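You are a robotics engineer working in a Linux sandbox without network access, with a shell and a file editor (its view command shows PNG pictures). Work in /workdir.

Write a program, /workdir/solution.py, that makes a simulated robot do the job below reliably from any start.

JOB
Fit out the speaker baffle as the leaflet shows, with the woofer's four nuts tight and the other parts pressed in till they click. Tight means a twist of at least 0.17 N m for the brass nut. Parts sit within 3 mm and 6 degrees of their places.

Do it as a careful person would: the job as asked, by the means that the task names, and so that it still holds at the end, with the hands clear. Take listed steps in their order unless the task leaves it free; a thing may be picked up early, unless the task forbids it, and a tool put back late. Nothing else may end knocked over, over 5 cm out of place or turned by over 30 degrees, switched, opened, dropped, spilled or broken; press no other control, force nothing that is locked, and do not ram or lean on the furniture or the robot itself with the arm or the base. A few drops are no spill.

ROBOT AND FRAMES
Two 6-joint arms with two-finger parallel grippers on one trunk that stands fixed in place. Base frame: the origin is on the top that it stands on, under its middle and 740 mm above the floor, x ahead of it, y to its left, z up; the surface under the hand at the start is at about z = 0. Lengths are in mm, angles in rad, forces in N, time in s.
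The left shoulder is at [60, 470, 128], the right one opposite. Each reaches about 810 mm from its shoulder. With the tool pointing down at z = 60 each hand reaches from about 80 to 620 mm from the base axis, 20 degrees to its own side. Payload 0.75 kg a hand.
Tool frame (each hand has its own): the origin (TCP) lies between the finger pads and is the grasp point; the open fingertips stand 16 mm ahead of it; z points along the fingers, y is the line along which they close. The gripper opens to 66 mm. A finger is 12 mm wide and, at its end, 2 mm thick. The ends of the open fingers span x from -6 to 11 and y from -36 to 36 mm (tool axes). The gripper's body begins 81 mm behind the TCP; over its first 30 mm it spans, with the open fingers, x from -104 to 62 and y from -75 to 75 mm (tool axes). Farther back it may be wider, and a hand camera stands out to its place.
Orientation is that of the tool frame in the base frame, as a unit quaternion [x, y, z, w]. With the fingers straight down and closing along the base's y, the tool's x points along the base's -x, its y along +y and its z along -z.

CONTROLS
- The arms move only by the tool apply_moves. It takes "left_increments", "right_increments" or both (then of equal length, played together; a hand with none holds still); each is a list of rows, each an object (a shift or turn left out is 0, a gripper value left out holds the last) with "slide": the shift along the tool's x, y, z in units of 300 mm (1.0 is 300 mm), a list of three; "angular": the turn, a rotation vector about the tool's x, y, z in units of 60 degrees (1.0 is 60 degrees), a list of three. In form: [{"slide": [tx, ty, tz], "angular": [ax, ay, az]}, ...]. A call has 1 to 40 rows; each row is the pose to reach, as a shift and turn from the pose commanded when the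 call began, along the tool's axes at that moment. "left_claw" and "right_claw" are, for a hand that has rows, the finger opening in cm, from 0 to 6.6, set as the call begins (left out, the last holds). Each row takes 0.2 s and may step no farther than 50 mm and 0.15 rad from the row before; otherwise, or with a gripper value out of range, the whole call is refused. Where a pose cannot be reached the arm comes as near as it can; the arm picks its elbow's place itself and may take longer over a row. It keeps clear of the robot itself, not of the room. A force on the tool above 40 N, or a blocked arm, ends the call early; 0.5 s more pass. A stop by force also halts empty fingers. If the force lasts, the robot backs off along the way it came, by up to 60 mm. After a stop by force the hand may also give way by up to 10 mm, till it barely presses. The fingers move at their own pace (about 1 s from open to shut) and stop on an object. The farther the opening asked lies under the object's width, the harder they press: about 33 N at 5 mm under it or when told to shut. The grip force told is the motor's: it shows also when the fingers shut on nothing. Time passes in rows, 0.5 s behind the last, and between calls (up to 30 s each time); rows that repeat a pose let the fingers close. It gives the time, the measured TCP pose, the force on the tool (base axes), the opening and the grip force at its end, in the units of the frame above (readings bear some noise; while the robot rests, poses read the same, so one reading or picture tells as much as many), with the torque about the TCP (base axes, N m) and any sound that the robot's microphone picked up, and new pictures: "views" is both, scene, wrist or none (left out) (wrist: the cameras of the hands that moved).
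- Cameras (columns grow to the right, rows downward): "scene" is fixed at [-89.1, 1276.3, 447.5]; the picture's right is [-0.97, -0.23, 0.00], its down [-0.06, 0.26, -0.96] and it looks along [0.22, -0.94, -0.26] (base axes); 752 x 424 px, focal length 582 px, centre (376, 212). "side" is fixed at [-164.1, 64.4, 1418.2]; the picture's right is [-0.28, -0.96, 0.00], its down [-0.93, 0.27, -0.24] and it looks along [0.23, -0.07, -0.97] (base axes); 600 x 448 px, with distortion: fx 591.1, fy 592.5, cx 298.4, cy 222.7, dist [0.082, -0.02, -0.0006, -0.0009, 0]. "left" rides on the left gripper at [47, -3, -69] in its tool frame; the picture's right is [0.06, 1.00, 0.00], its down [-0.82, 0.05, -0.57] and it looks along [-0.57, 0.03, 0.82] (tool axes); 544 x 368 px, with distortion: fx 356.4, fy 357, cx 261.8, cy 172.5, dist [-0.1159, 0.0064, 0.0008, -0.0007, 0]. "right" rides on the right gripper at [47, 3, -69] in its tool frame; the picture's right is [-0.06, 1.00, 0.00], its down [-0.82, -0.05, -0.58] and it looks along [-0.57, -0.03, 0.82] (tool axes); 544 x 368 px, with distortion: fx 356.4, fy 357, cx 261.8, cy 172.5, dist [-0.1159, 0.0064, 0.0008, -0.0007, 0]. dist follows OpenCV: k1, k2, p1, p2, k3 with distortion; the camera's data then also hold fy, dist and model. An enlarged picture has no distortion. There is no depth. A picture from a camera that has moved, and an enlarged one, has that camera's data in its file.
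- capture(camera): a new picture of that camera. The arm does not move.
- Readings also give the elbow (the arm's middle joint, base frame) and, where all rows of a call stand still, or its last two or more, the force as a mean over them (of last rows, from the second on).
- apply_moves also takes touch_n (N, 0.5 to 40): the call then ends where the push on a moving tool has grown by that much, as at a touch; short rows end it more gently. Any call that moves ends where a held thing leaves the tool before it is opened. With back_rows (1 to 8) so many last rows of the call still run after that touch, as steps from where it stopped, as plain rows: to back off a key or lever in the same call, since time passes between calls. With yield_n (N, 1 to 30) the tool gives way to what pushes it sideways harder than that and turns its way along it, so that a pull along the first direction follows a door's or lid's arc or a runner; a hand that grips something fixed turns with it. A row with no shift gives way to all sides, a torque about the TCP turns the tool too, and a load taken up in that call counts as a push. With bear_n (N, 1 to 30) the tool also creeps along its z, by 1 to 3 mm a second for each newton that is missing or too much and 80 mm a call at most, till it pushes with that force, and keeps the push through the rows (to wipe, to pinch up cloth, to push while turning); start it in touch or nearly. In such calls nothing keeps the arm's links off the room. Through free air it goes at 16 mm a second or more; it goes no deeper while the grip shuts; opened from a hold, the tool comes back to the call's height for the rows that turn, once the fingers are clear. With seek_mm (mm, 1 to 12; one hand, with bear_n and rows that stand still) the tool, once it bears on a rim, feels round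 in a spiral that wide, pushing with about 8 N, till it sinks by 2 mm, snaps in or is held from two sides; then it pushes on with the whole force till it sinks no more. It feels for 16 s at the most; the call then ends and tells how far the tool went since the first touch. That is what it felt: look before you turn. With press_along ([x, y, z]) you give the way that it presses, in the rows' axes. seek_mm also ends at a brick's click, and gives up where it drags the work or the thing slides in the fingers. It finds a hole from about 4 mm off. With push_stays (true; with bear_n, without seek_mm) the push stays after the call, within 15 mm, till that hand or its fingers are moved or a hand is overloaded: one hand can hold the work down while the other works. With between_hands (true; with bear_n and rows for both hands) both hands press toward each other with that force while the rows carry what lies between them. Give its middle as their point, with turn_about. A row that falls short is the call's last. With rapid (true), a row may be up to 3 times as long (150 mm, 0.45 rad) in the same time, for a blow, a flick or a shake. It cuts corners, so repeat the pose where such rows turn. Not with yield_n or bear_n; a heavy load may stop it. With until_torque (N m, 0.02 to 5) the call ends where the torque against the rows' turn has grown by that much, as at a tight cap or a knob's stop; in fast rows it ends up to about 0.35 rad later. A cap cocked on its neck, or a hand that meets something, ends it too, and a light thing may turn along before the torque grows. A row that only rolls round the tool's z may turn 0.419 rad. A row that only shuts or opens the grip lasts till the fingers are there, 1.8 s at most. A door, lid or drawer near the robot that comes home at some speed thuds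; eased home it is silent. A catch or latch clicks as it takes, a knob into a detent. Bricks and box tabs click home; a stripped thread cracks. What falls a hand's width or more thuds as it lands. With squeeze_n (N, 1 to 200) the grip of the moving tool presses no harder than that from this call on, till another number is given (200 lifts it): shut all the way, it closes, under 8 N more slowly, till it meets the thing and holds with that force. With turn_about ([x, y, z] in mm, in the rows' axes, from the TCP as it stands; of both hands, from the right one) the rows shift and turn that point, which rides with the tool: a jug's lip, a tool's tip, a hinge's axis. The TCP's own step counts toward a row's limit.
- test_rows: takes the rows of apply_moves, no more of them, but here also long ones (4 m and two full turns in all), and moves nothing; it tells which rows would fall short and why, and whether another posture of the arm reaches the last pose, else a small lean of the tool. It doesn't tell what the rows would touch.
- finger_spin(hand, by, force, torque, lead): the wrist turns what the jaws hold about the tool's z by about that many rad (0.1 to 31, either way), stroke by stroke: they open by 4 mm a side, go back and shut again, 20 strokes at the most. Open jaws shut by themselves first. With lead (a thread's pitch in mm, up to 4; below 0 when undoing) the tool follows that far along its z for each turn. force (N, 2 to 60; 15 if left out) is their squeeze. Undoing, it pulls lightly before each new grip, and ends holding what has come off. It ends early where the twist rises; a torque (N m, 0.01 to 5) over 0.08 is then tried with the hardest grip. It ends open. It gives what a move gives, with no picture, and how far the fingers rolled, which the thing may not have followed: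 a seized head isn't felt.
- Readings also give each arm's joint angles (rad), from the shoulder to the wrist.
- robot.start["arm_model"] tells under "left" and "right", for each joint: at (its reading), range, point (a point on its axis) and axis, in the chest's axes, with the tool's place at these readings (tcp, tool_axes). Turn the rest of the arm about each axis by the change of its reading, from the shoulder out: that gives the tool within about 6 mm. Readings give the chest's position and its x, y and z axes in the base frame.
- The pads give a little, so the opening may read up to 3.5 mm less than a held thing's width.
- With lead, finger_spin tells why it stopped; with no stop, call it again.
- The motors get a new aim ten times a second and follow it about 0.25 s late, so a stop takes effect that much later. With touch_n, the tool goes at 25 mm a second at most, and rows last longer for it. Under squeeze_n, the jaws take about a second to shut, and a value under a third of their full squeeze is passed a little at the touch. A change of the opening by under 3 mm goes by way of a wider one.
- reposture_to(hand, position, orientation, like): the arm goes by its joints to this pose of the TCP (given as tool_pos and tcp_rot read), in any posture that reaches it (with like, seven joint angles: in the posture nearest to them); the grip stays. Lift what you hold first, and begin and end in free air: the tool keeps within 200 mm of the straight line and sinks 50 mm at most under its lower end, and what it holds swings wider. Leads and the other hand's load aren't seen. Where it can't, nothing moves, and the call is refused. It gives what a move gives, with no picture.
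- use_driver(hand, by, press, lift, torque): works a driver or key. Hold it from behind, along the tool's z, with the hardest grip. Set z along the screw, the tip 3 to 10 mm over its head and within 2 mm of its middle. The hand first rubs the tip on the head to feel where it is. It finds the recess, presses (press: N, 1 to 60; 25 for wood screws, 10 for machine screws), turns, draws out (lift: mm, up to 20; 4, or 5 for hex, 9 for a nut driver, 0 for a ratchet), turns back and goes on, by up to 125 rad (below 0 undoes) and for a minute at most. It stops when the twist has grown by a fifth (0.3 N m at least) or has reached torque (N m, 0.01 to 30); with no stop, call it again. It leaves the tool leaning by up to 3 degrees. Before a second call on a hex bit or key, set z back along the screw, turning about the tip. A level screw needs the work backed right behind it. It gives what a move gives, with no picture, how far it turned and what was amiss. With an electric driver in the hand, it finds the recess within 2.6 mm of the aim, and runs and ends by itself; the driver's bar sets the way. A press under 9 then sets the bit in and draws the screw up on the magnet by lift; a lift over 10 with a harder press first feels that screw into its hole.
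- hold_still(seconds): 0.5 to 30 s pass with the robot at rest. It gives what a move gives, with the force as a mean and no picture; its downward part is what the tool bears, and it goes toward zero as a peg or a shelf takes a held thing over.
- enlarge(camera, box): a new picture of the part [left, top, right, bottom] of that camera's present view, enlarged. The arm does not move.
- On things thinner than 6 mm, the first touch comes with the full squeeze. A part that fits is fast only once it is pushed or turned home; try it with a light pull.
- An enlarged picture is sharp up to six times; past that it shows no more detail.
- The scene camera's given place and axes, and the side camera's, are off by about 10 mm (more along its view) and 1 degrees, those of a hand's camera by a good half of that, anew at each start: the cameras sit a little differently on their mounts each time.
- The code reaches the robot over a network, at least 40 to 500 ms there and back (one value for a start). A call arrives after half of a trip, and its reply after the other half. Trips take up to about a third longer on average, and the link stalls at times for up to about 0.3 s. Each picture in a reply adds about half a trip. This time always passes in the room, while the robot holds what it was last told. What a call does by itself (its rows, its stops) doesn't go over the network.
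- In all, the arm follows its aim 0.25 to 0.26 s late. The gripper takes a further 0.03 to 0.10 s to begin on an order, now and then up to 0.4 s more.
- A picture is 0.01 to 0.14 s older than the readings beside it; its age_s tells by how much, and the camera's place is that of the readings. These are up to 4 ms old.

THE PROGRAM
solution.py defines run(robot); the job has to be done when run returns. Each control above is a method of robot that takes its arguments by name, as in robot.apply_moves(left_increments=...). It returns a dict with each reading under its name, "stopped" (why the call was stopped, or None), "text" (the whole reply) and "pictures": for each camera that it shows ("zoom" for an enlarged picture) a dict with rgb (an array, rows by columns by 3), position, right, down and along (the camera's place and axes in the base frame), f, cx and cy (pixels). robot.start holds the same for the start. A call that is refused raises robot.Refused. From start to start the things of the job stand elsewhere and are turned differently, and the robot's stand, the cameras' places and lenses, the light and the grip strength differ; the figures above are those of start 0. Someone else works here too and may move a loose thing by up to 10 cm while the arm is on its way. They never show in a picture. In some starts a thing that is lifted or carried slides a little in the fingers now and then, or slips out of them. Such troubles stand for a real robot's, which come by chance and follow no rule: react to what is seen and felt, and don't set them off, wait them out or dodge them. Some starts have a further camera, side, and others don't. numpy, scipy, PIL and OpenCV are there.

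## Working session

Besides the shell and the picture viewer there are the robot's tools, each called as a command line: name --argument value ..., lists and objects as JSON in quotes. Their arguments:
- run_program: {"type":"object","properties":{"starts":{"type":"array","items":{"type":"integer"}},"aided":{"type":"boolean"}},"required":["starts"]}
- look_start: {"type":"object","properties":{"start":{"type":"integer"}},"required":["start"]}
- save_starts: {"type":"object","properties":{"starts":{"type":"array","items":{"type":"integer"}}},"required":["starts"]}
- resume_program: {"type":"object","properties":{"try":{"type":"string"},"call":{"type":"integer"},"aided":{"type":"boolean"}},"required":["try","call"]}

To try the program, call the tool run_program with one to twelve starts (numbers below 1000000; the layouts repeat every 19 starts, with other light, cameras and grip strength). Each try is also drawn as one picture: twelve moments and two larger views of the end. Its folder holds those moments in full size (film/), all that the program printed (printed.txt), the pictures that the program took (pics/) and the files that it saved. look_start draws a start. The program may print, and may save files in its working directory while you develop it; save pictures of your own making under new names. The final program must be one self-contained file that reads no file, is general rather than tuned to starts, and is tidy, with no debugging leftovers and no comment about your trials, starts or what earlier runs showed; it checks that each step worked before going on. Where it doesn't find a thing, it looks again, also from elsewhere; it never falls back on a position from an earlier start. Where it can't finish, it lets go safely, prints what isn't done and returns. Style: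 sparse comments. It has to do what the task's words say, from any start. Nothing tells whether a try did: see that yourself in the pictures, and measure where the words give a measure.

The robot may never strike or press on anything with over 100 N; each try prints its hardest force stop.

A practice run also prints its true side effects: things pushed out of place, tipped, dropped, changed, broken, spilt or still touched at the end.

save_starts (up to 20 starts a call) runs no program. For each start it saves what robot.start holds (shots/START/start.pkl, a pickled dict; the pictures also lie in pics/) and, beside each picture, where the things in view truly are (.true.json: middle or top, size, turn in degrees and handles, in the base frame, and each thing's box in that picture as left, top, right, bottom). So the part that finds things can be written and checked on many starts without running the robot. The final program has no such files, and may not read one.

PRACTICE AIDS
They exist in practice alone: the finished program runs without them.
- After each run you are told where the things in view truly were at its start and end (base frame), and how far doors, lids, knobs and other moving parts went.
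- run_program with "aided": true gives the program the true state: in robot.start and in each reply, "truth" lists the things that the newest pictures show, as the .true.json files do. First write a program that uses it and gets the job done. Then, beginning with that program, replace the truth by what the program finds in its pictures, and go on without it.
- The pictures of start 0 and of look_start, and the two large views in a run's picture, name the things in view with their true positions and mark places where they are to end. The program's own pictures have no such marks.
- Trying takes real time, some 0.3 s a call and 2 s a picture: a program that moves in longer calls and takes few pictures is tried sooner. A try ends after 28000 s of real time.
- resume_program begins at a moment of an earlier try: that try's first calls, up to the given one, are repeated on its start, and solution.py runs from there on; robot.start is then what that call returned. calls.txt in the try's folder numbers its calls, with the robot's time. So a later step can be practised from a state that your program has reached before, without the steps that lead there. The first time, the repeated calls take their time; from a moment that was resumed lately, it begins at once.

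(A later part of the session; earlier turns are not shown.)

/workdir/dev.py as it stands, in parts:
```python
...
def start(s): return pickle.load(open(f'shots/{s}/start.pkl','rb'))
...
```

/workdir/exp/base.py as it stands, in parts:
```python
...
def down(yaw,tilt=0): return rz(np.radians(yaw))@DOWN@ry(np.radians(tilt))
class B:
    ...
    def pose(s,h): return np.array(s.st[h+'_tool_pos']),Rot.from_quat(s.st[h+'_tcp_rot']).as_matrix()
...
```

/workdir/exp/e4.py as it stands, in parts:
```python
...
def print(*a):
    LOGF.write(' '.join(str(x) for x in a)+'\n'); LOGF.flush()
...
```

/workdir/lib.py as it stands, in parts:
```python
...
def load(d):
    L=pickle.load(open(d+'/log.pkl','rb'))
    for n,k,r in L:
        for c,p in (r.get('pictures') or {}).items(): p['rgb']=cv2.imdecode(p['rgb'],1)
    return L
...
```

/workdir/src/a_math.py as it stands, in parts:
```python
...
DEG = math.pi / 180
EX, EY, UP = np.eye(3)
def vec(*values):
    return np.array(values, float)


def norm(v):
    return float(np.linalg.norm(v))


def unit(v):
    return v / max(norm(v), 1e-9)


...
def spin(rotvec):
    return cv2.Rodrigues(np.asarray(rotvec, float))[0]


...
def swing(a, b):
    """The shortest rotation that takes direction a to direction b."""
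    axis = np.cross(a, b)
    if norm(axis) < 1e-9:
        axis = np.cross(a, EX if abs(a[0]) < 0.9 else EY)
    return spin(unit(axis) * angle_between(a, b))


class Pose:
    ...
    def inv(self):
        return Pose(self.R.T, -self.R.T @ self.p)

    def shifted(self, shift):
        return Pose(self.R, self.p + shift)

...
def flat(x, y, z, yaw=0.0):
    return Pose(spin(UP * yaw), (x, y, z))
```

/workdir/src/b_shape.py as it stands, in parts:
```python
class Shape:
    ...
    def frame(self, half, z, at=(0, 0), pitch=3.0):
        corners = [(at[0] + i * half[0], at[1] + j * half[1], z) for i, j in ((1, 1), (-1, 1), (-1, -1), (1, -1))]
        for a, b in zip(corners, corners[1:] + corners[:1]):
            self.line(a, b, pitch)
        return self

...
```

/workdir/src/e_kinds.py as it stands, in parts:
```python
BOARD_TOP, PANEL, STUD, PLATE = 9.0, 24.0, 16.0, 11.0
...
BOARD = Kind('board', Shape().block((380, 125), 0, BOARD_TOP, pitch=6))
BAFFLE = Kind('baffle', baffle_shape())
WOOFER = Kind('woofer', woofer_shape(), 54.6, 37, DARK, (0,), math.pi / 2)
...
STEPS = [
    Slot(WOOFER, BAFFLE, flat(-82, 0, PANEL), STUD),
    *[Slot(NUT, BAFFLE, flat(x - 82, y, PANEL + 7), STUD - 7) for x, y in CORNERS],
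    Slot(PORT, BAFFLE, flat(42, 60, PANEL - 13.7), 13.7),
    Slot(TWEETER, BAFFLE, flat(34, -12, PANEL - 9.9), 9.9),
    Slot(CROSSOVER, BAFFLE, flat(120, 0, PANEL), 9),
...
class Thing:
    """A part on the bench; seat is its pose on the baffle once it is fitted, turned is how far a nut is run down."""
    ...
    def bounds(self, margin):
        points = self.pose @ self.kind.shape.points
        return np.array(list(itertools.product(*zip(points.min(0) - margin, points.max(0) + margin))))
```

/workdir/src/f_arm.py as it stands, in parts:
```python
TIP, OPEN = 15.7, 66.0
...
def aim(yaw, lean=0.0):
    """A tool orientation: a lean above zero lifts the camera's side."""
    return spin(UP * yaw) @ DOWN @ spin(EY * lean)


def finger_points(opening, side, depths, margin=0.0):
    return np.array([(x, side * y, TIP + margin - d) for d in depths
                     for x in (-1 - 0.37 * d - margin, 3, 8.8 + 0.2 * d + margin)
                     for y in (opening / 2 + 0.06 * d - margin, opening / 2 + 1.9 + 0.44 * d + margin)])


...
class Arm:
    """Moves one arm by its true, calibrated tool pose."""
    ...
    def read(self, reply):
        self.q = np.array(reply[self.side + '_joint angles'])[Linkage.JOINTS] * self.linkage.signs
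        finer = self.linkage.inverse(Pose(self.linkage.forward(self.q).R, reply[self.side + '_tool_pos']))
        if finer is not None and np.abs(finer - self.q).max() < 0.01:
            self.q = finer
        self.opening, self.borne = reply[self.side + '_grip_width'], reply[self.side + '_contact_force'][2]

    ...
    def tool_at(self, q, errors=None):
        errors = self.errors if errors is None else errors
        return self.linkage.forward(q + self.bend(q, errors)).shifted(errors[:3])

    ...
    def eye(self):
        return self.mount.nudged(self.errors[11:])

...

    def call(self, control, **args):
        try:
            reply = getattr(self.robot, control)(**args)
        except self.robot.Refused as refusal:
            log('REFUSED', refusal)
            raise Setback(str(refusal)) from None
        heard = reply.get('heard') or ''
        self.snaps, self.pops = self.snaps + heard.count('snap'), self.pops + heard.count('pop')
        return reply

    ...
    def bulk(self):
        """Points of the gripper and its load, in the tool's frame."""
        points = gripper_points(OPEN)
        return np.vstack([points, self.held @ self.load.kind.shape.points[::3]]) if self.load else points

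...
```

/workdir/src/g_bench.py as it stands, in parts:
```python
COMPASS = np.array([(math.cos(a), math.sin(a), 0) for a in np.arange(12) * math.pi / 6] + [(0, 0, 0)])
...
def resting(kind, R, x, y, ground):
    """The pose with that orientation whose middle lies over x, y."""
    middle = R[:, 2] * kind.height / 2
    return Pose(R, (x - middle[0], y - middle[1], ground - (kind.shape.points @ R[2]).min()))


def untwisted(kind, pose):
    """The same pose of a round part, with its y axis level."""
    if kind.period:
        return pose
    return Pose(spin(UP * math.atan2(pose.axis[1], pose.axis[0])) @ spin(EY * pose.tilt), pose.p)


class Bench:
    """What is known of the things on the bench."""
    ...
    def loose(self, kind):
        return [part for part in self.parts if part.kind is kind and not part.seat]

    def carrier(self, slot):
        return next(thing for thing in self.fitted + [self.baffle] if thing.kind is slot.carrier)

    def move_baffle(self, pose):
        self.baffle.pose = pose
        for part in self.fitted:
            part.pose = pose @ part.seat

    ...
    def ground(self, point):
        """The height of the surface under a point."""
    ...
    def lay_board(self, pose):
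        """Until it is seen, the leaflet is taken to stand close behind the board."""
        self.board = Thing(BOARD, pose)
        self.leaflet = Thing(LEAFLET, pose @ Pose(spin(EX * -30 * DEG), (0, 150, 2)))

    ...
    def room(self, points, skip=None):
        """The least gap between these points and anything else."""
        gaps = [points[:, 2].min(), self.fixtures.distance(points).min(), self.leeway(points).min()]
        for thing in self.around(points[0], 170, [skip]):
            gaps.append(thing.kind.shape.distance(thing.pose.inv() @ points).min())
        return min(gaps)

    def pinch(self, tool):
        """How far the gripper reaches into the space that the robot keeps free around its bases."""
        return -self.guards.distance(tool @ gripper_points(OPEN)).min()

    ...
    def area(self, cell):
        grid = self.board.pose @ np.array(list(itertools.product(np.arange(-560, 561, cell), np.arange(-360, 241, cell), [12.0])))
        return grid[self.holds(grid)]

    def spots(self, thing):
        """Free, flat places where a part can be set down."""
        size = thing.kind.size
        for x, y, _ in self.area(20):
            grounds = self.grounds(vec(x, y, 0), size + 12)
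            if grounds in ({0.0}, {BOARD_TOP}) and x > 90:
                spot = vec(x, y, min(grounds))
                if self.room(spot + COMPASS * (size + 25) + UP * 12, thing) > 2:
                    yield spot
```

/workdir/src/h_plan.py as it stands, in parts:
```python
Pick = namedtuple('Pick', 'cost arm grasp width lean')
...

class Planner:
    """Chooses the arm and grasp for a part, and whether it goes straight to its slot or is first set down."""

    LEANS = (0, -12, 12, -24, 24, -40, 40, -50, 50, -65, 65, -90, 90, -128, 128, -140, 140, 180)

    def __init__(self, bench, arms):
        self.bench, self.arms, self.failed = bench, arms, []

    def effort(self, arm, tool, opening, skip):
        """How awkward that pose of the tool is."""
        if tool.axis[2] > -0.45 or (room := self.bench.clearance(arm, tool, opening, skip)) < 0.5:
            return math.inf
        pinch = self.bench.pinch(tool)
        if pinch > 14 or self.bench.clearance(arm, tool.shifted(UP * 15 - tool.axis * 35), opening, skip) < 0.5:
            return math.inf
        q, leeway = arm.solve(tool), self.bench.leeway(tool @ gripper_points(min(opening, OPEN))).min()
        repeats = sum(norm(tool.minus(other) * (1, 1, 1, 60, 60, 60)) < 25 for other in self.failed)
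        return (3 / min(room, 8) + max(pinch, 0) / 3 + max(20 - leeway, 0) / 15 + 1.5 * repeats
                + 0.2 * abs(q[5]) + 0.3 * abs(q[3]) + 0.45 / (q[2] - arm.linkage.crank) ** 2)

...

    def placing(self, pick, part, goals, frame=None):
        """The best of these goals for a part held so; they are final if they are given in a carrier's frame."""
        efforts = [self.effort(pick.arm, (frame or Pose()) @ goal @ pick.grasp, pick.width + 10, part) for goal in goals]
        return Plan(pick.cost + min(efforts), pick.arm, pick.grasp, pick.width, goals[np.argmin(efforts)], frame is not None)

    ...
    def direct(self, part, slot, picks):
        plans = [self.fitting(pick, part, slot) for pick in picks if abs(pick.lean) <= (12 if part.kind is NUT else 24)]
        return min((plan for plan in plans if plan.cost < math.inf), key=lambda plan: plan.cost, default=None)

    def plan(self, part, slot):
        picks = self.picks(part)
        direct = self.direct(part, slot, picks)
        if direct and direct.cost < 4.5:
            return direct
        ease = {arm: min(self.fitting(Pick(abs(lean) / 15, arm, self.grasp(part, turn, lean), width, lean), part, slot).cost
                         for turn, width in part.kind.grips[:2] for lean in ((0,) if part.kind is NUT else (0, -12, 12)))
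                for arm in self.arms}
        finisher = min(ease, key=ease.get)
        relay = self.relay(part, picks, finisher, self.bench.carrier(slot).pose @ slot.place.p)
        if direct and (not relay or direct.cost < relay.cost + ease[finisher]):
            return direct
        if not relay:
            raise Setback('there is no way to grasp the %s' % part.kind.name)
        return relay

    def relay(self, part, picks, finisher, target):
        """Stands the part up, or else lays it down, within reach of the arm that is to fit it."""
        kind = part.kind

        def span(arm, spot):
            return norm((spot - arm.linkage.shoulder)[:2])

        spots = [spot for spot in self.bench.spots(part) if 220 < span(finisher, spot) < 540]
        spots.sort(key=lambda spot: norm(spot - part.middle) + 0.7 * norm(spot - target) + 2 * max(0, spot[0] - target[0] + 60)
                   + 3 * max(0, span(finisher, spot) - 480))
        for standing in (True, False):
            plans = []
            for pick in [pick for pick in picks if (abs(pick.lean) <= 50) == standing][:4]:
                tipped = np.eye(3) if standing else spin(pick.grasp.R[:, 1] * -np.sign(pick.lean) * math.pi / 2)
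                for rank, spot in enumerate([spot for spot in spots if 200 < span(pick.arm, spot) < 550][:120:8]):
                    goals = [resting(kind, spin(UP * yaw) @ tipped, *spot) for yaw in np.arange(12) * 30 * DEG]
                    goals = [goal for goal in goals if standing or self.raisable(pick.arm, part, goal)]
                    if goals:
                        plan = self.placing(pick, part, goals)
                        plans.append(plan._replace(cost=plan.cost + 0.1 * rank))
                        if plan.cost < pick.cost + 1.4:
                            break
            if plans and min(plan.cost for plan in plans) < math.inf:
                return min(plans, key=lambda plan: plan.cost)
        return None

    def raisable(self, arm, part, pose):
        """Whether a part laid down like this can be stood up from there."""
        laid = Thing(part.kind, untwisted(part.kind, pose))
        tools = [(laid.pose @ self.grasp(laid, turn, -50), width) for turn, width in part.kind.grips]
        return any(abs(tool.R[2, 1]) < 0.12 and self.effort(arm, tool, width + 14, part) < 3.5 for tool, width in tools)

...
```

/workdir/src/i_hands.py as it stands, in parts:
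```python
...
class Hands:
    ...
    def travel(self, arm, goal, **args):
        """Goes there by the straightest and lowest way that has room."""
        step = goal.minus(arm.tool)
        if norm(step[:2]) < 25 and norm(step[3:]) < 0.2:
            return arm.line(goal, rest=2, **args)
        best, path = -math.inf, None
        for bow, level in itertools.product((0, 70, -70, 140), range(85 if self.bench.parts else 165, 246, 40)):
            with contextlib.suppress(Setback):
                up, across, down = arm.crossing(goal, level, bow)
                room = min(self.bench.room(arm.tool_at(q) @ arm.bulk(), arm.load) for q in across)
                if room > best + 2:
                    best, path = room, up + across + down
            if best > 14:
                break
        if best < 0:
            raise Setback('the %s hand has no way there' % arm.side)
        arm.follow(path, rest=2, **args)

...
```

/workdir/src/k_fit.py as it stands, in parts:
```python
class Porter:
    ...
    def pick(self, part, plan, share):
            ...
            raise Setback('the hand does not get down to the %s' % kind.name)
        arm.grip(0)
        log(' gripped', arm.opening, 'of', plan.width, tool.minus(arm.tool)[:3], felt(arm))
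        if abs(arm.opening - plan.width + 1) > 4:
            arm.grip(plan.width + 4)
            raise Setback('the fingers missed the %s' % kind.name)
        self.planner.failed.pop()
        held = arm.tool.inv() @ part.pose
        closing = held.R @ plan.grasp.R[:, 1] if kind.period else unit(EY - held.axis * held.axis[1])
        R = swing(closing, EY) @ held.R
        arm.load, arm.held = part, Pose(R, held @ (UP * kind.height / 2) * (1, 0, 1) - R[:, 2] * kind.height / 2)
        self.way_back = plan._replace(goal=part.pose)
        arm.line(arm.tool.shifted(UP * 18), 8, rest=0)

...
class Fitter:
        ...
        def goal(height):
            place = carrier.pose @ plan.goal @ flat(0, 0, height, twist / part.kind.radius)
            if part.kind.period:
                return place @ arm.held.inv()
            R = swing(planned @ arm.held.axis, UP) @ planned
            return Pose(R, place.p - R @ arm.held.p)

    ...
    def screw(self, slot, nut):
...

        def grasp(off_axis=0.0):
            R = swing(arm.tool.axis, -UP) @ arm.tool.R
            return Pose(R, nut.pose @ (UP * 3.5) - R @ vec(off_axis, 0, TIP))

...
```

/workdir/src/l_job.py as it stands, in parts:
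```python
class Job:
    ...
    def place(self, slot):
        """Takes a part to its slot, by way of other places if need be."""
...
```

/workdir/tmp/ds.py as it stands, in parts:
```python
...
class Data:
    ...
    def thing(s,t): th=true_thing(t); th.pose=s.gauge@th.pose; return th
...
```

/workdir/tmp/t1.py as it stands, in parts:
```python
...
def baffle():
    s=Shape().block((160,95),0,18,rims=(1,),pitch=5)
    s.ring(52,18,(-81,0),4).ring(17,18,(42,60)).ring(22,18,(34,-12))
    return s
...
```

```bash
cd /workdir; python3 - <<'E'
p='src/f_arm.py'; s=open(p).read()
s=s.replace('''    def call(self, control, **args):''','''    def overload(self, tool, part):
        """By how much the shoulder reaches out too far to lift the part; only the woofer weighs enough."""
        lever = norm((tool.p - 0.73 * self.linkage.hand * tool.axis - self.linkage.shoulder)[:2])
        return lever - 520 if part and part.kind is WOOFER else -math.inf

    def call(self, control, **args):''')
open(p,'w').write(s)

p='src/g_bench.py'; s=open(p).read()
a=s.index('    def spots(')
s=s[:a]+'''    def spots(self, thing):
        """Free, flat places where a part can be set down."""
        size = thing.kind.size
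        for x, y, _ in self.area(20 if size < 40 else 12):
            grounds = self.grounds(vec(x, y, 0), min(size + 12, 38))
            if grounds in ({0.0}, {BOARD_TOP}) and x > 90:
                spot = vec(x, y, min(grounds))
                if self.room(spot + COMPASS * min(size + 25, 60) + UP * 12, thing) > 2:
                    yield spot

    def takes(self, thing, pose):
        """Whether a part set down in that pose has room all round."""
        low, high = Thing(thing.kind, pose).bounds(0)[[0, -1]]
        xs, ys = (np.linspace(a, b, math.ceil((b - a) / 20) + 1) for a, b in zip(low[:2], high[:2]))
        return self.room(np.array(list(itertools.product(xs, ys, [low[2] + 12]))), thing) > 8
'''
open(p,'w').write(s)

p='src/h_plan.py'; s=open(p).read()
s=s.replace('''        pinch = self.bench.pinch(tool)
        if pinch > 14 or self.bench''','''        pinch, overload = self.bench.pinch(tool), arm.overload(tool, skip)
        if pinch > 12 or overload > 0 or self.bench''')
s=s.replace('''        return (3 / min(room, 8) + max(pinch, 0) / 3 + max(20 - leeway, 0) / 15 + 1.5 * repeats
''','''        return (3 / min(room, 8) + max(pinch + 7, 0) / 2.5 + max(overload + 45, 0) / 20 + max(20 - leeway, 0) / 15 + 1.5 * repeats
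''')
a=s.index('    def grasp('); b=s.index('    def placing(')
s=s[:a]+'''    def lifted(self, part, grasp, width):
        """The grasp, raised till the open fingertips clear what the part lies on."""
        lowest = min((part.pose @ grasp @ finger_points(width + 14, side, [0]))[:, 2].min() for side in (-1, 1))
        return grasp.shifted(part.pose.R[2] * max(0, part.bounds(0)[:, 2].min() + 2 - lowest))

    def grasp(self, part, turn, width, lean):
        """The tool's pose in the part's frame."""
        kind, R = part.kind, aim(turn * DEG, lean * DEG)
        if abs(lean) <= 24:
            bite = min(kind.height - kind.tips - abs(lean) * 0.1, 24) / 2
            return Pose(R, UP * (kind.tips + abs(lean) * 0.1 + bite) - R @ vec(2, 0, TIP - bite))
        middle = UP * (kind.height * 1.2 + kind.tips) / 2.2
        return self.lifted(part, Pose(R, middle - R @ vec(3, 0, TIP - min(kind.height * 0.35, 9))), width)

    def grasps(self, part):
        """Grasps across the part's axis and, if it lies on its side, by its ends; each with the jaws' width and its lean."""
        kind, axis = part.kind, part.pose.axis
        for (turn, width), lean in itertools.product(kind.grips, self.LEANS):
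            slope = abs(part.pose.R[2] @ aim(turn * DEG)[:, 1])
            if slope < (0.55 if abs(lean) <= 24 else 0.3) and (width != 12 or abs(lean) <= 12):
                yield self.grasp(part, turn, width, lean), width, lean
        if abs(axis[2]) < 0.3 and kind.height < 45:
            for side, lean in itertools.product((-1, 1), (0, -20, 20)):
                R = aim(math.atan2(axis[1], axis[0]) + side * math.pi / 2, lean * DEG)
                grasp = part.pose.inv() @ Pose(R, part.middle - R @ vec(3, 0, TIP - 4))
                yield self.lifted(part, grasp, kind.height), kind.height, 90

    def picks(self, part):
        """The best pick of each family that leads to the same choice of placings."""
        best = {}
        for (grasp, width, lean), arm in itertools.product(self.grasps(part), self.arms):
            tool = part.pose @ grasp
            cost = (self.effort(arm, tool, width + 14, part) + min(abs(lean), 36) / 15 + (width == 40)
                    + abs(tool.R[2, 1]) * (1 if abs(lean) <= 24 else 4))
            turn = math.atan2(grasp.R[1, 1], grasp.R[0, 1]) + 0.01
            family = arm, lean, width, round(turn % part.kind.period / DEG) if part.kind.period else 0
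            if cost < best.get(family, (math.inf,))[0]:
                best[family] = Pick(cost, arm, grasp, width, lean)
        return sorted(best.values(), key=lambda pick: pick.cost)

'''+s[b:]
s=s.replace("self.grasp(part, turn, lean), width, lean), part, slot).cost","self.grasp(part, turn, width, lean), width, lean), part, slot).cost")
a=s.index('        spots = [spot for spot in self.bench.spots(part)'); b=s.index('    def raisable(')
s=s[:a]+'''        spots = [spot for spot in self.bench.spots(part) if 220 < span(finisher, spot) < 575]
        spots.sort(key=lambda spot: norm(spot - part.middle) + 0.7 * norm(spot - target) + 2 * max(0, spot[0] - target[0] + 60)
                   + 3 * max(0, span(finisher, spot) - 480))
        plans = []
        for standing in (True, False):
            if any(plan.cost < 7 for plan in plans):
                break
            for pick in [pick for pick in picks if (abs(pick.lean) <= 50) == standing][:4]:
                closing = pick.grasp.R[:, 1]
                tipped = np.eye(3) if standing else part.pose.R if abs(closing[2]) > 0.9 else spin(closing * -np.sign(pick.lean) * math.pi / 2)
                near = [spot for spot in spots if 200 < span(pick.arm, spot) < 560][:120]
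                for rank, spot in enumerate(near[::len(near) // 15 + 1]):
                    goals = [resting(kind, spin(UP * yaw) @ tipped, *spot) for yaw in np.arange(12) * 30 * DEG]
                    goals = [goal for goal in goals if self.bench.takes(part, goal) and (standing or self.raisable(pick.arm, part, goal))]
                    if goals:
                        plan = self.placing(pick, part, goals)
                        plans.append(plan._replace(cost=plan.cost + 0.1 * rank + 2.5 * (not standing)))
                        if plan.cost < pick.cost + 1.4:
                            break
        return cheapest(plans)

'''+s[b:]
s=s.replace("        return min((plan for plan in plans if plan.cost < math.inf), key=lambda plan: plan.cost, default=None)\n","        return cheapest(plans)\n")
s=s.replace('''

class Planner:''','''

def cheapest(plans):
    return min((plan for plan in plans if plan.cost < math.inf), key=lambda plan: plan.cost, default=None)


class Planner:''')
s=s.replace("self.grasp(laid, turn, -50), width)","self.grasp(laid, turn, width, -50), width)")
open(p,'w').write(s)

p='src/i_hands.py'; s=open(p).read()
s=s.replace('''                room = min(self.bench.room(arm.tool_at(q) @ arm.bulk(), arm.load) for q in across)
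''','''                room = min(min(self.bench.room(tool @ arm.bulk(), arm.load), 20 - arm.overload(tool, arm.load))
                           for tool in map(arm.tool_at, across))
''')
open(p,'w').write(s)

p='src/k_fit.py'; s=open(p).read()
s=s.replace('''        closing = held.R @ plan.grasp.R[:, 1] if kind.period else unit(EY - held.axis * held.axis[1])
        R = swing(closing, EY) @ held.R
''','''        R = swing(held.R @ plan.grasp.R[:, 1], EY) @ held.R
''')
open(p,'w').write(s)
E
ls tmp; cat > tmp/p1.py <<'E'
import pickle,glob,sys,os,json,time
os.chdir('/tmp'); exec(''.join(open(f).read() for f in sorted(glob.glob('/workdir/src/*.py')))); np.set_printoptions(precision=0,suppress=True,linewidth=200)
def log(*a): pass
class R: pass
NAMES={'speaker baffle':BAFFLE,'speaker board':BOARD,**{x.kind.name:x.kind for x in STEPS}}
def world(n):
    r=R(); r.start=pickle.load(open(f'/workdir/shots/{n%19}/start.pkl','rb')); arms=[Arm(r,s) for s in('left','right')]; b=Bench(arms); T={}
    for f in glob.glob(f'/workdir/shots/{n%19}/pics/*.true.json'):
        for t in json.load(open(f))['things']: T[t['name']+str(t['centre'])]=t
    for t in T.values():
        if t['name'] not in NAMES: continue
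        k=NAMES[t['name']]; Rm=spin(UP*t['yaw']*DEG)@spin(EX*(t['tilt'] if t['tilt']>60 else 0)*DEG); th=Thing(k,untwisted(k,Pose(Rm,np.array(t['centre'])-Rm[:,2]*k.height/2)))
        if k is BAFFLE: th.pose.p[2]=9; b.baffle=th
        elif k is BOARD: b.lay_board(flat(*th.pose.p[:2],0,-90*DEG))
        else: b.parts.append(th)
    if not b.board: p=b.baffle.pose.p; b.lay_board(flat(330 if p[0]>300 else 280,max(p[1],-220),0,-90*DEG))
    b.leaflet.pose=b.board.pose@Pose(spin(EX*-30*DEG),(0,185,2))
    for t in b.parts: c=t.middle; t.pose=resting(t.kind,t.pose.R,c[0],c[1],b.ground(c))
    return arms,b
def do(pl,b,slot,part,quiet):
    out=[]
    for i in range(4):
        t0=time.time()
        try: p=pl.plan(part,slot)
        except Setback as s: out.append('FAIL'); break
        tool=part.pose@p.grasp
        out.append('%s %s c%.1f tilt%.0f w%.0f pinch%.0f%s %.1fs'%(p.arm.side[0],'fit' if p.final else 'relay%s/%.0f'%(p.goal.p,p.goal.tilt/DEG),p.cost,180-p.grasp.tilt/DEG,p.width,max(b.pinch(tool),-20),' lever%.0f'%(520+p.arm.overload(tool,part)) if part.kind is WOOFER else '',time.time()-t0))
        if p.final: break
        part.pose=untwisted(part.kind,p.goal)
    else: out.append('FAIL loop')
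    if not quiet or len(out)>1 or 'FAIL' in out[-1] or p.cost>4.5: return out
if __name__=='__main__':
  for n in map(int,sys.argv[1:]):
    arms,b=world(n); pl=Planner(b,arms)
    for slot in STEPS:
        target=b.carrier(slot).pose@slot.place.p
        part=min(b.loose(slot.kind),key=lambda p:norm(p.middle-target),default=None)
        if not part: print(n,slot.kind.name,'unseen'); continue
        m=part.middle; tl=part.pose.tilt/DEG; out=do(pl,b,slot,part,True)
        if out: print(n,slot.kind.name,m,'%.0f'%tl,' -> '.join(out),flush=True)
        part.seat=(b.carrier(slot).seat or Pose())@slot.place; b.move_baffle(b.baffle.pose)
E
(python3 tmp/p1.py 0 1 2 3 4 5 6 7 8 9 > tmp/a.txt 2>&1 &); python3 tmp/p1.py 10 11 12 13 14 15 16 17 18 > tmp/b.txt 2>&1; sleep 5; cat tmp/a.txt tmp/b.txt
```

```text
b1.py
c1.py
c2.py
c3.py
d1.py
d2.py
d3.py
d4.py
d5.py
d6.py
d7.py
ds.py
f1.py
f2.py
fake.py
h1.py
j1.py
j2.py
j3.py
j4.py
k.py
k2.py
k3.py
l1.py
leaf.png
m.jpg
m.png
m2.png
mem.py
mon.sh
mon.txt
o0
o1
o2
r1.py
r2.py
r3.py
s1.py
sc.py
side0.png
side1.png
side2.png
sim.py
st.py
sv.py
t1.py
t10.py
t11.py
t2.py
t3.py
t4.py
t5.py
t6.py
t7.py
t8.py
t9.py
truth.txt
v1.py
v8.pkl
w1.py
0 port tube [ 314. -362.   33.] 0 r relay[110. -60.   0.]/0 c1.7 tilt0 w34 pinch-20 7.1s -> l fit c1.6 tilt0 w34 pinch-20 5.2s
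0 crossover board [ 342. -140.   22.] 0 r relay[114. -68.   0.]/0 c2.8 tilt0 w54 pinch-20 9.2s -> l fit c3.5 tilt0 w54 pinch-20 0.1s
0 large coil [ 342. -210.   20.] 0 r relay[110. -20.   0.]/0 c2.1 tilt0 w42 pinch-20 7.9s -> l fit c2.4 tilt0 w42 pinch-20 3.2s
0 small coil [ 250. -274.   18.] 0 r relay[110.  -0.   0.]/0 c2.0 tilt0 w30 pinch-20 5.4s -> l fit c2.5 tilt0 w30 pinch-20 2.6s
0 resistor [ 136. -248.    8.] 0 r fit c5.1 tilt24 w40 pinch-20 2.6s
0 small capacitor [439.  -3.  46.] 0 FAIL
0 large capacitor [ 357. -285.   26.] 0 r relay[110.  -0.   0.]/0 c1.8 tilt0 w22 pinch-20 6.9s -> l fit c2.7 tilt0 w22 pinch-20 3.2s
1 brass nut [477. 150.  11.] 90 l relay[116.  64.  11.]/90 c11.2 tilt90 w22 pinch-20 6.6s -> l relay[110.  90.   0.]/0 c6.6 tilt50 w22 pinch-20 4.6s -> l fit c1.6 tilt0 w22 pinch-20 2.9s
1 crossover board [ 342. -190.   22.] 0 r fit c4.9 tilt24 w54 pinch-20 6.2s
1 large coil [ 342. -260.   20.] 0 r relay[110. -70.   0.]/0 c1.9 tilt0 w42 pinch-20 5.6s -> l fit c2.8 tilt0 w42 pinch-20 4.2s
1 resistor [ 182. -324.    6.] 90 r relay[ 256. -274.   15.]/90 c8.3 tilt90 w15 pinch-9 13.2s -> r relay[ 250. -270.    9.]/0 c6.6 tilt40 w40 pinch-20 6.3s -> r fit c3.6 tilt0 w12 pinch-20 0.3s
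2 large coil [ 238. -364.   11.] 0 r fit c4.9 tilt24 w42 pinch-20 6.3s
2 resistor [ 163. -369.    6.] 90 FAIL
2 large capacitor [ 435. -135.   11.] 90 FAIL
3 port tube [  33. -198.   33.] 0 r relay[100. -40.   0.]/0 c1.6 tilt0 w34 pinch-20 6.2s -> l fit c1.4 tilt0 w34 pinch-20 3.6s
3 large coil [ 250. -314.   11.] 0 r relay[220.  20.   9.]/0 c2.1 tilt0 w42 pinch-20 8.9s -> l fit c2.0 tilt0 w42 pinch-20 4.8s
3 small coil [ 302. -135.   18.] 0 r relay[260.  20.   9.]/0 c2.4 tilt0 w30 pinch-20 6.5s -> l fit c2.1 tilt0 w30 pinch-20 4.3s
3 resistor [ 303. -184.   16.] 0 r relay[240.  20.   9.]/0 c2.5 tilt0 w12 pinch-20 4.4s -> l fit c2.4 tilt0 w12 pinch-20 1.0s
3 small capacitor [ 192. -226.   13.] 0 r relay[260.  40.   9.]/0 c1.6 tilt0 w16 pinch-20 8.2s -> l fit c1.9 tilt0 w16 pinch-20 5.1s
3 large capacitor [ 245. -168.   26.] 0 r relay[260.  40.   9.]/0 c1.7 tilt0 w22 pinch-20 7.2s -> l fit c1.7 tilt0 w22 pinch-20 5.9s
4 port tube [ 249. -180.   42.] 0 r relay[150.   0.   0.]/0 c1.2 tilt0 w34 pinch-20 5.0s -> l fit c1.2 tilt0 w34 pinch-20 3.7s
4 tweeter [ 413. -115.   24.] 0 r relay[150.  20.   0.]/0 c1.5 tilt0 w37 pinch-20 5.5s -> l fit c1.3 tilt0 w37 pinch-20 4.4s
4 large coil [ 244. -280.   11.] 0 r relay[250.  20.   9.]/0 c2.1 tilt0 w42 pinch-20 5.9s -> l fit c2.1 tilt0 w42 pinch-20 5.4s
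4 resistor [  70. -184.    7.] 0 r relay[150.   0.   0.]/0 c1.3 tilt0 w12 pinch-20 5.0s -> l fit c2.4 tilt0 w12 pinch-20 0.8s
4 large capacitor [ 338. -195.   26.] 0 r relay[270.  40.   9.]/0 c2.0 tilt0 w22 pinch-20 8.1s -> l fit c1.8 tilt0 w22 pinch-20 6.6s
5 brass nut [225. 477.   8.] 0 l relay[230. 320.   9.]/0 c4.9 tilt24 w22 pinch-6 9.1s -> l fit c1.5 tilt0 w22 pinch-20 3.4s
5 port tube [ 118. -317.   19.] 94 r relay[141. -48.  20.]/90 c9.0 tilt128 w34 pinch-6 8.9s -> r relay[110. -60.   0.]/0 c4.7 tilt50 w34 pinch-20 4.4s -> l fit c1.6 tilt0 w34 pinch-20 4.5s
5 crossover board [ 342. -140.   22.] 0 r relay[114. -68.   0.]/0 c2.8 tilt0 w54 pinch-20 8.8s -> l fit c3.5 tilt0 w54 pinch-20 0.1s
5 large coil [ 305. -207.   20.] 0 r relay[110. -20.   0.]/0 c2.1 tilt0 w42 pinch-20 8.8s -> l fit c2.4 tilt0 w42 pinch-20 3.3s
5 small coil [ 252. -269.   18.] 0 r relay[110.  -0.   0.]/0 c2.0 tilt0 w30 pinch-20 4.9s -> l fit c2.5 tilt0 w30 pinch-20 2.6s
5 resistor [ 227. -203.   16.] 0 r fit c5.2 tilt24 w40 pinch-20 2.7s
6 brass nut [102. 360.   8.] 0 l fit c7.2 tilt12 w22 pinch5 4.0s
6 port tube [ 327. -324.   33.] 0 r relay[110. -60.   0.]/0 c1.8 tilt0 w34 pinch-20 5.6s -> l fit c1.6 tilt0 w34 pinch-20 3.9s
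6 crossover board [ 342. -140.   22.] 0 r relay[114. -68.   0.]/0 c2.8 tilt0 w54 pinch-20 8.7s -> l fit c3.5 tilt0 w54 pinch-20 0.1s
6 large coil [ 255. -348.   11.] 0 r relay[110. -20.   0.]/0 c2.0 tilt0 w42 pinch-20 7.1s -> l fit c2.4 tilt0 w42 pinch-20 3.1s
6 small coil [ 153. -271.    9.] 0 r relay[110.  -0.   0.]/0 c2.1 tilt0 w30 pinch-20 7.5s -> l fit c2.5 tilt0 w30 pinch-20 2.7s
6 resistor [ 124. -363.    8.] 0 r fit c14.7 tilt24 w40 pinch10 2.7s
7 brass nut [313. 389.   8.] 180 l relay[117. 216.  11.]/90 c8.4 tilt128 w22 pinch-20 13.2s -> l relay[110. 200.   0.]/0 c5.4 tilt40 w22 pinch-16 6.7s -> l fit c1.3 tilt0 w22 pinch-20 3.1s
7 port tube [ 223. -478.   19.] 92 FAIL
7 resistor [ 165. -126.    8.] 0 FAIL
10 woofer [375.  45.  38.] 0 l relay[126.  -8.   0.]/0 c3.6 tilt24 w55 pinch-20 lever469 9.7s -> r fit c1.3 tilt0 w55 pinch-20 lever468 4.1s
10 brass nut [225. 175.   8.] 0 l relay[230. -20.   9.]/0 c1.8 tilt0 w22 pinch-20 6.5s -> r fit c1.5 tilt0 w22 pinch-20 3.8s
10 brass nut [302. 211.   8.] 0 l relay[110.   0.   0.]/0 c1.9 tilt0 w22 pinch-20 5.4s -> r fit c1.6 tilt0 w22 pinch-20 3.1s
10 small coil [  93. -579.    9.] 0 r fit c7.9 tilt12 w30 pinch6 5.9s
11 port tube [ 387. -271.   42.] 0 r relay[110. -60.   0.]/0 c1.6 tilt0 w34 pinch-20 5.0s -> l fit c1.6 tilt0 w34 pinch-20 3.1s
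11 crossover board [ 342. -140.   22.] 0 r relay[114. -68.   0.]/0 c2.8 tilt0 w54 pinch-20 7.0s -> l fit c3.5 tilt0 w54 pinch-20 0.1s
11 large coil [ 342. -210.   20.] 0 r relay[110. -20.   0.]/0 c2.1 tilt0 w42 pinch-20 7.8s -> l fit c2.4 tilt0 w42 pinch-20 4.1s
11 small coil [ 249. -284.   18.] 0 r relay[110.  -0.   0.]/0 c2.0 tilt0 w30 pinch-20 6.9s -> l fit c2.5 tilt0 w30 pinch-20 5.1s
11 resistor [ 306. -370.    7.] 0 r fit c5.2 tilt24 w40 pinch-20 3.9s
11 small capacitor [ 183. -275.    8.] 90 r relay[250. -60.   9.]/0 c6.3 tilt50 w16 pinch-20 3.8s -> l fit c3.1 tilt12 w16 pinch-20 3.7s
11 large capacitor [467. -16.  17.] 0 FAIL
12 woofer [325.  95.  38.] 0 l relay[304.  42.   9.]/0 c3.6 tilt0 w55 pinch-20 lever461 7.7s -> l relay[292.  42.   9.]/0 c3.1 tilt12 w55 pinch-20 lever463 11.1s -> r fit c4.3 tilt24 w55 pinch-20 lever502 3.5s
12 brass nut [ 71. 181.   8.] 0 l relay[100.  10.   0.]/0 c1.8 tilt0 w22 pinch-20 5.1s -> r fit c1.7 tilt0 w22 pinch-20 3.1s
13 woofer [375.  45.  38.] 0 l relay[270. -20.   9.]/0 c3.5 tilt24 w55 pinch-20 lever469 11.0s -> r fit c2.0 tilt12 w55 pinch-20 lever467 4.6s
13 brass nut [347. 155.  18.] 0 l relay[230. -20.   9.]/0 c2.3 tilt0 w22 pinch-20 4.5s -> r fit c1.4 tilt0 w22 pinch-20 3.9s
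13 brass nut [117. 169.   8.] 0 l relay[110.   0.   0.]/0 c1.8 tilt0 w22 pinch-20 4.1s -> r fit c1.6 tilt0 w22 pinch-20 2.6s
13 resistor [ 361. -592.   16.] 0 r fit c4.7 tilt12 w40 pinch-20 3.8s
14 resistor [ 231. -404.    8.] 0 FAIL
15 woofer [346.  86.  38.] 0 FAIL
15 brass nut [278. 249.   8.] 0 l relay[110.   0.   0.]/0 c1.8 tilt0 w22 pinch-20 5.4s -> r fit c1.6 tilt0 w22 pinch-20 3.4s
15 small capacitor [ 474. -417.    8.] 90 r relay[ 376. -349.   17.]/90 c8.6 tilt65 w16 pinch-20 8.6s -> r relay[ 350. -400.    9.]/0 c5.6 tilt50 w16 pinch-20 6.8s -> r fit c1.6 tilt0 w16 pinch-20 4.5s
16 small coil [ 272. -263.    9.] 0 r relay[170.  40.   0.]/0 c2.4 tilt0 w30 pinch-20 7.0s -> l fit c2.1 tilt0 w30 pinch-20 4.5s
16 resistor [ 334. -166.   16.] 0 r relay[250.  20.   9.]/0 c1.6 tilt0 w12 pinch-20 4.7s -> l fit c2.6 tilt0 w12 pinch-20 0.9s
16 small capacitor [ 289. -155.   22.] 0 r relay[270.  40.   9.]/0 c1.8 tilt0 w16 pinch-20 7.4s -> l fit c2.0 tilt0 w16 pinch-20 5.0s
16 large capacitor [ 262. -225.   11.] 90 r relay[270.  40.   9.]/0 c5.6 tilt50 w22 pinch-20 8.6s -> l fit c1.8 tilt0 w22 pinch-20 4.2s
17 woofer [345.  54.  38.] 0 l relay[114.  76.   0.]/0 c3.3 tilt12 w55 pinch-20 lever475 8.6s -> r fit c4.2 tilt24 w55 pinch-20 lever493 2.9s
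17 brass nut [103. 161.   8.] 0 l relay[150.   0.   0.]/0 c1.6 tilt0 w22 pinch-20 4.9s -> r fit c1.4 tilt0 w22 pinch-20 3.1s
17 brass nut [282. 236.   8.] 0 l relay[110.   0.   0.]/0 c1.8 tilt0 w22 pinch-20 3.9s -> r fit c1.6 tilt0 w22 pinch-20 2.8s
17 small coil unseen
17 small capacitor [ 185. -542.    8.] 90 r relay[ 296. -469.   17.]/90 c9.8 tilt128 w16 pinch-4 12.1s -> r relay[ 290. -480.    9.]/0 c5.3 tilt40 w16 pinch-13 6.5s -> r fit c1.6 tilt0 w16 pinch-20 2.7s
18 port tube [ 173. -232.   19.] 92 r relay[100.  30.   0.]/0 c4.3 tilt50 w34 pinch-20 5.1s -> l fit c1.6 tilt0 w34 pinch-20 5.1s
18 tweeter [ 255. -227.   16.] 0 r relay[100.  10.   0.]/0 c1.9 tilt0 w37 pinch-20 8.8s -> l fit c1.7 tilt0 w37 pinch-20 3.6s
```

```bash
cd /workdir; python3 - <<'E'
p='tmp/p1.py'; s=open(p).read()
s=s.replace("if k is BAFFLE: th.pose.p[2]=9; b.baffle=th","if k is BAFFLE: th.pose=flat(*t['centre'][:2],9,t['yaw']*DEG); b.baffle=th")
s=s.replace("    b.leaflet.pose=b.board.pose@Pose(spin(EX*-30*DEG),(0,185,2))\n","""    lf=[t for t in T.values() if t['name']=='speaker leaflet']
    b.leaflet.pose=flat(*lf[0]['centre'][:2],2,lf[0]['yaw']*DEG)@Pose(spin(EX*-30*DEG),(0,-74,0)) if lf else b.board.pose@Pose(spin(EX*-30*DEG),(0,180,2))
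""")
open(p,'w').write(s)
E
grep -h "^leaflet" runs/012_start{20,21,22,34}/out.txt; python3 - <<'E'
import json,glob
for n in (1,2,3,15):
    print(n,{(tuple(t['centre']),t['yaw']) for f in glob.glob(f'/workdir/shots/{n}/pics/*.true.json') for t in json.load(open(f))['things'] if t['name']=='speaker leaflet'})
E
(python3 tmp/p1.py 0 1 2 3 4 5 6 7 8 9 > tmp/a.txt 2>&1 &); python3 tmp/p1.py 10 11 12 13 14 15 16 17 18 > tmp/b.txt 2>&1; sleep 45; cat tmp/a.txt tmp/b.txt | grep -E "FAIL|woofer|c([6-9]|1[0-9])\.|pinch-?[0-9] |fit c(4.[5-9]|5)|Error"
```

```text
leaflet [511.7  59.4   2. ] -90.64 0.93
leaflet [467.8  -3.6   2. ] -89.73 0.88
leaflet [444.6 223.    2. ] -93.14 0.89
leaflet [ 511.7 -224.4    2. ] -90.97 0.89
1 {((599.0, 50.0, 133.0), -92.0)}
2 {((556.0, -5.0, 133.0), -90.0)}
3 {((534.0, 215.0, 133.0), -93.0)}
15 set()
Still running in the background as job /tmp/bash_jobs.1000/023008593d2d (pid 15156).
```

```bash
cd /workdir; ls /tmp/bash_jobs.1000/023008593d2d; cat /tmp/bash_jobs.1000/023008593d2d/rc; ps aux | grep p1.py | head; cat tmp/a.txt tmp/b.txt | grep -E "FAIL|woofer|c([6-9]|1[0-9])\.|pinch-?[0-9] |Error"; wc -l src/*.py
```

```text
pid
stderr
stdout
waiter
agent    15190  0.0  0.0   4320  2652 ?        S    06:57   0:00 grep p1.py
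   91 src/a_math.py
   88 src/b_shape.py
   47 src/c_kin.py
  184 src/d_view.py
  143 src/e_kinds.py
  355 src/f_arm.py
  135 src/g_bench.py
  142 src/h_plan.py
  106 src/i_hands.py
  222 src/j_scout.py
  294 src/k_fit.py
   97 src/l_job.py
 1904 totalcat: /tmp/bash_jobs.1000/023008593d2d/rc: No such file or directory
grep: (standard input): binary file matches
```

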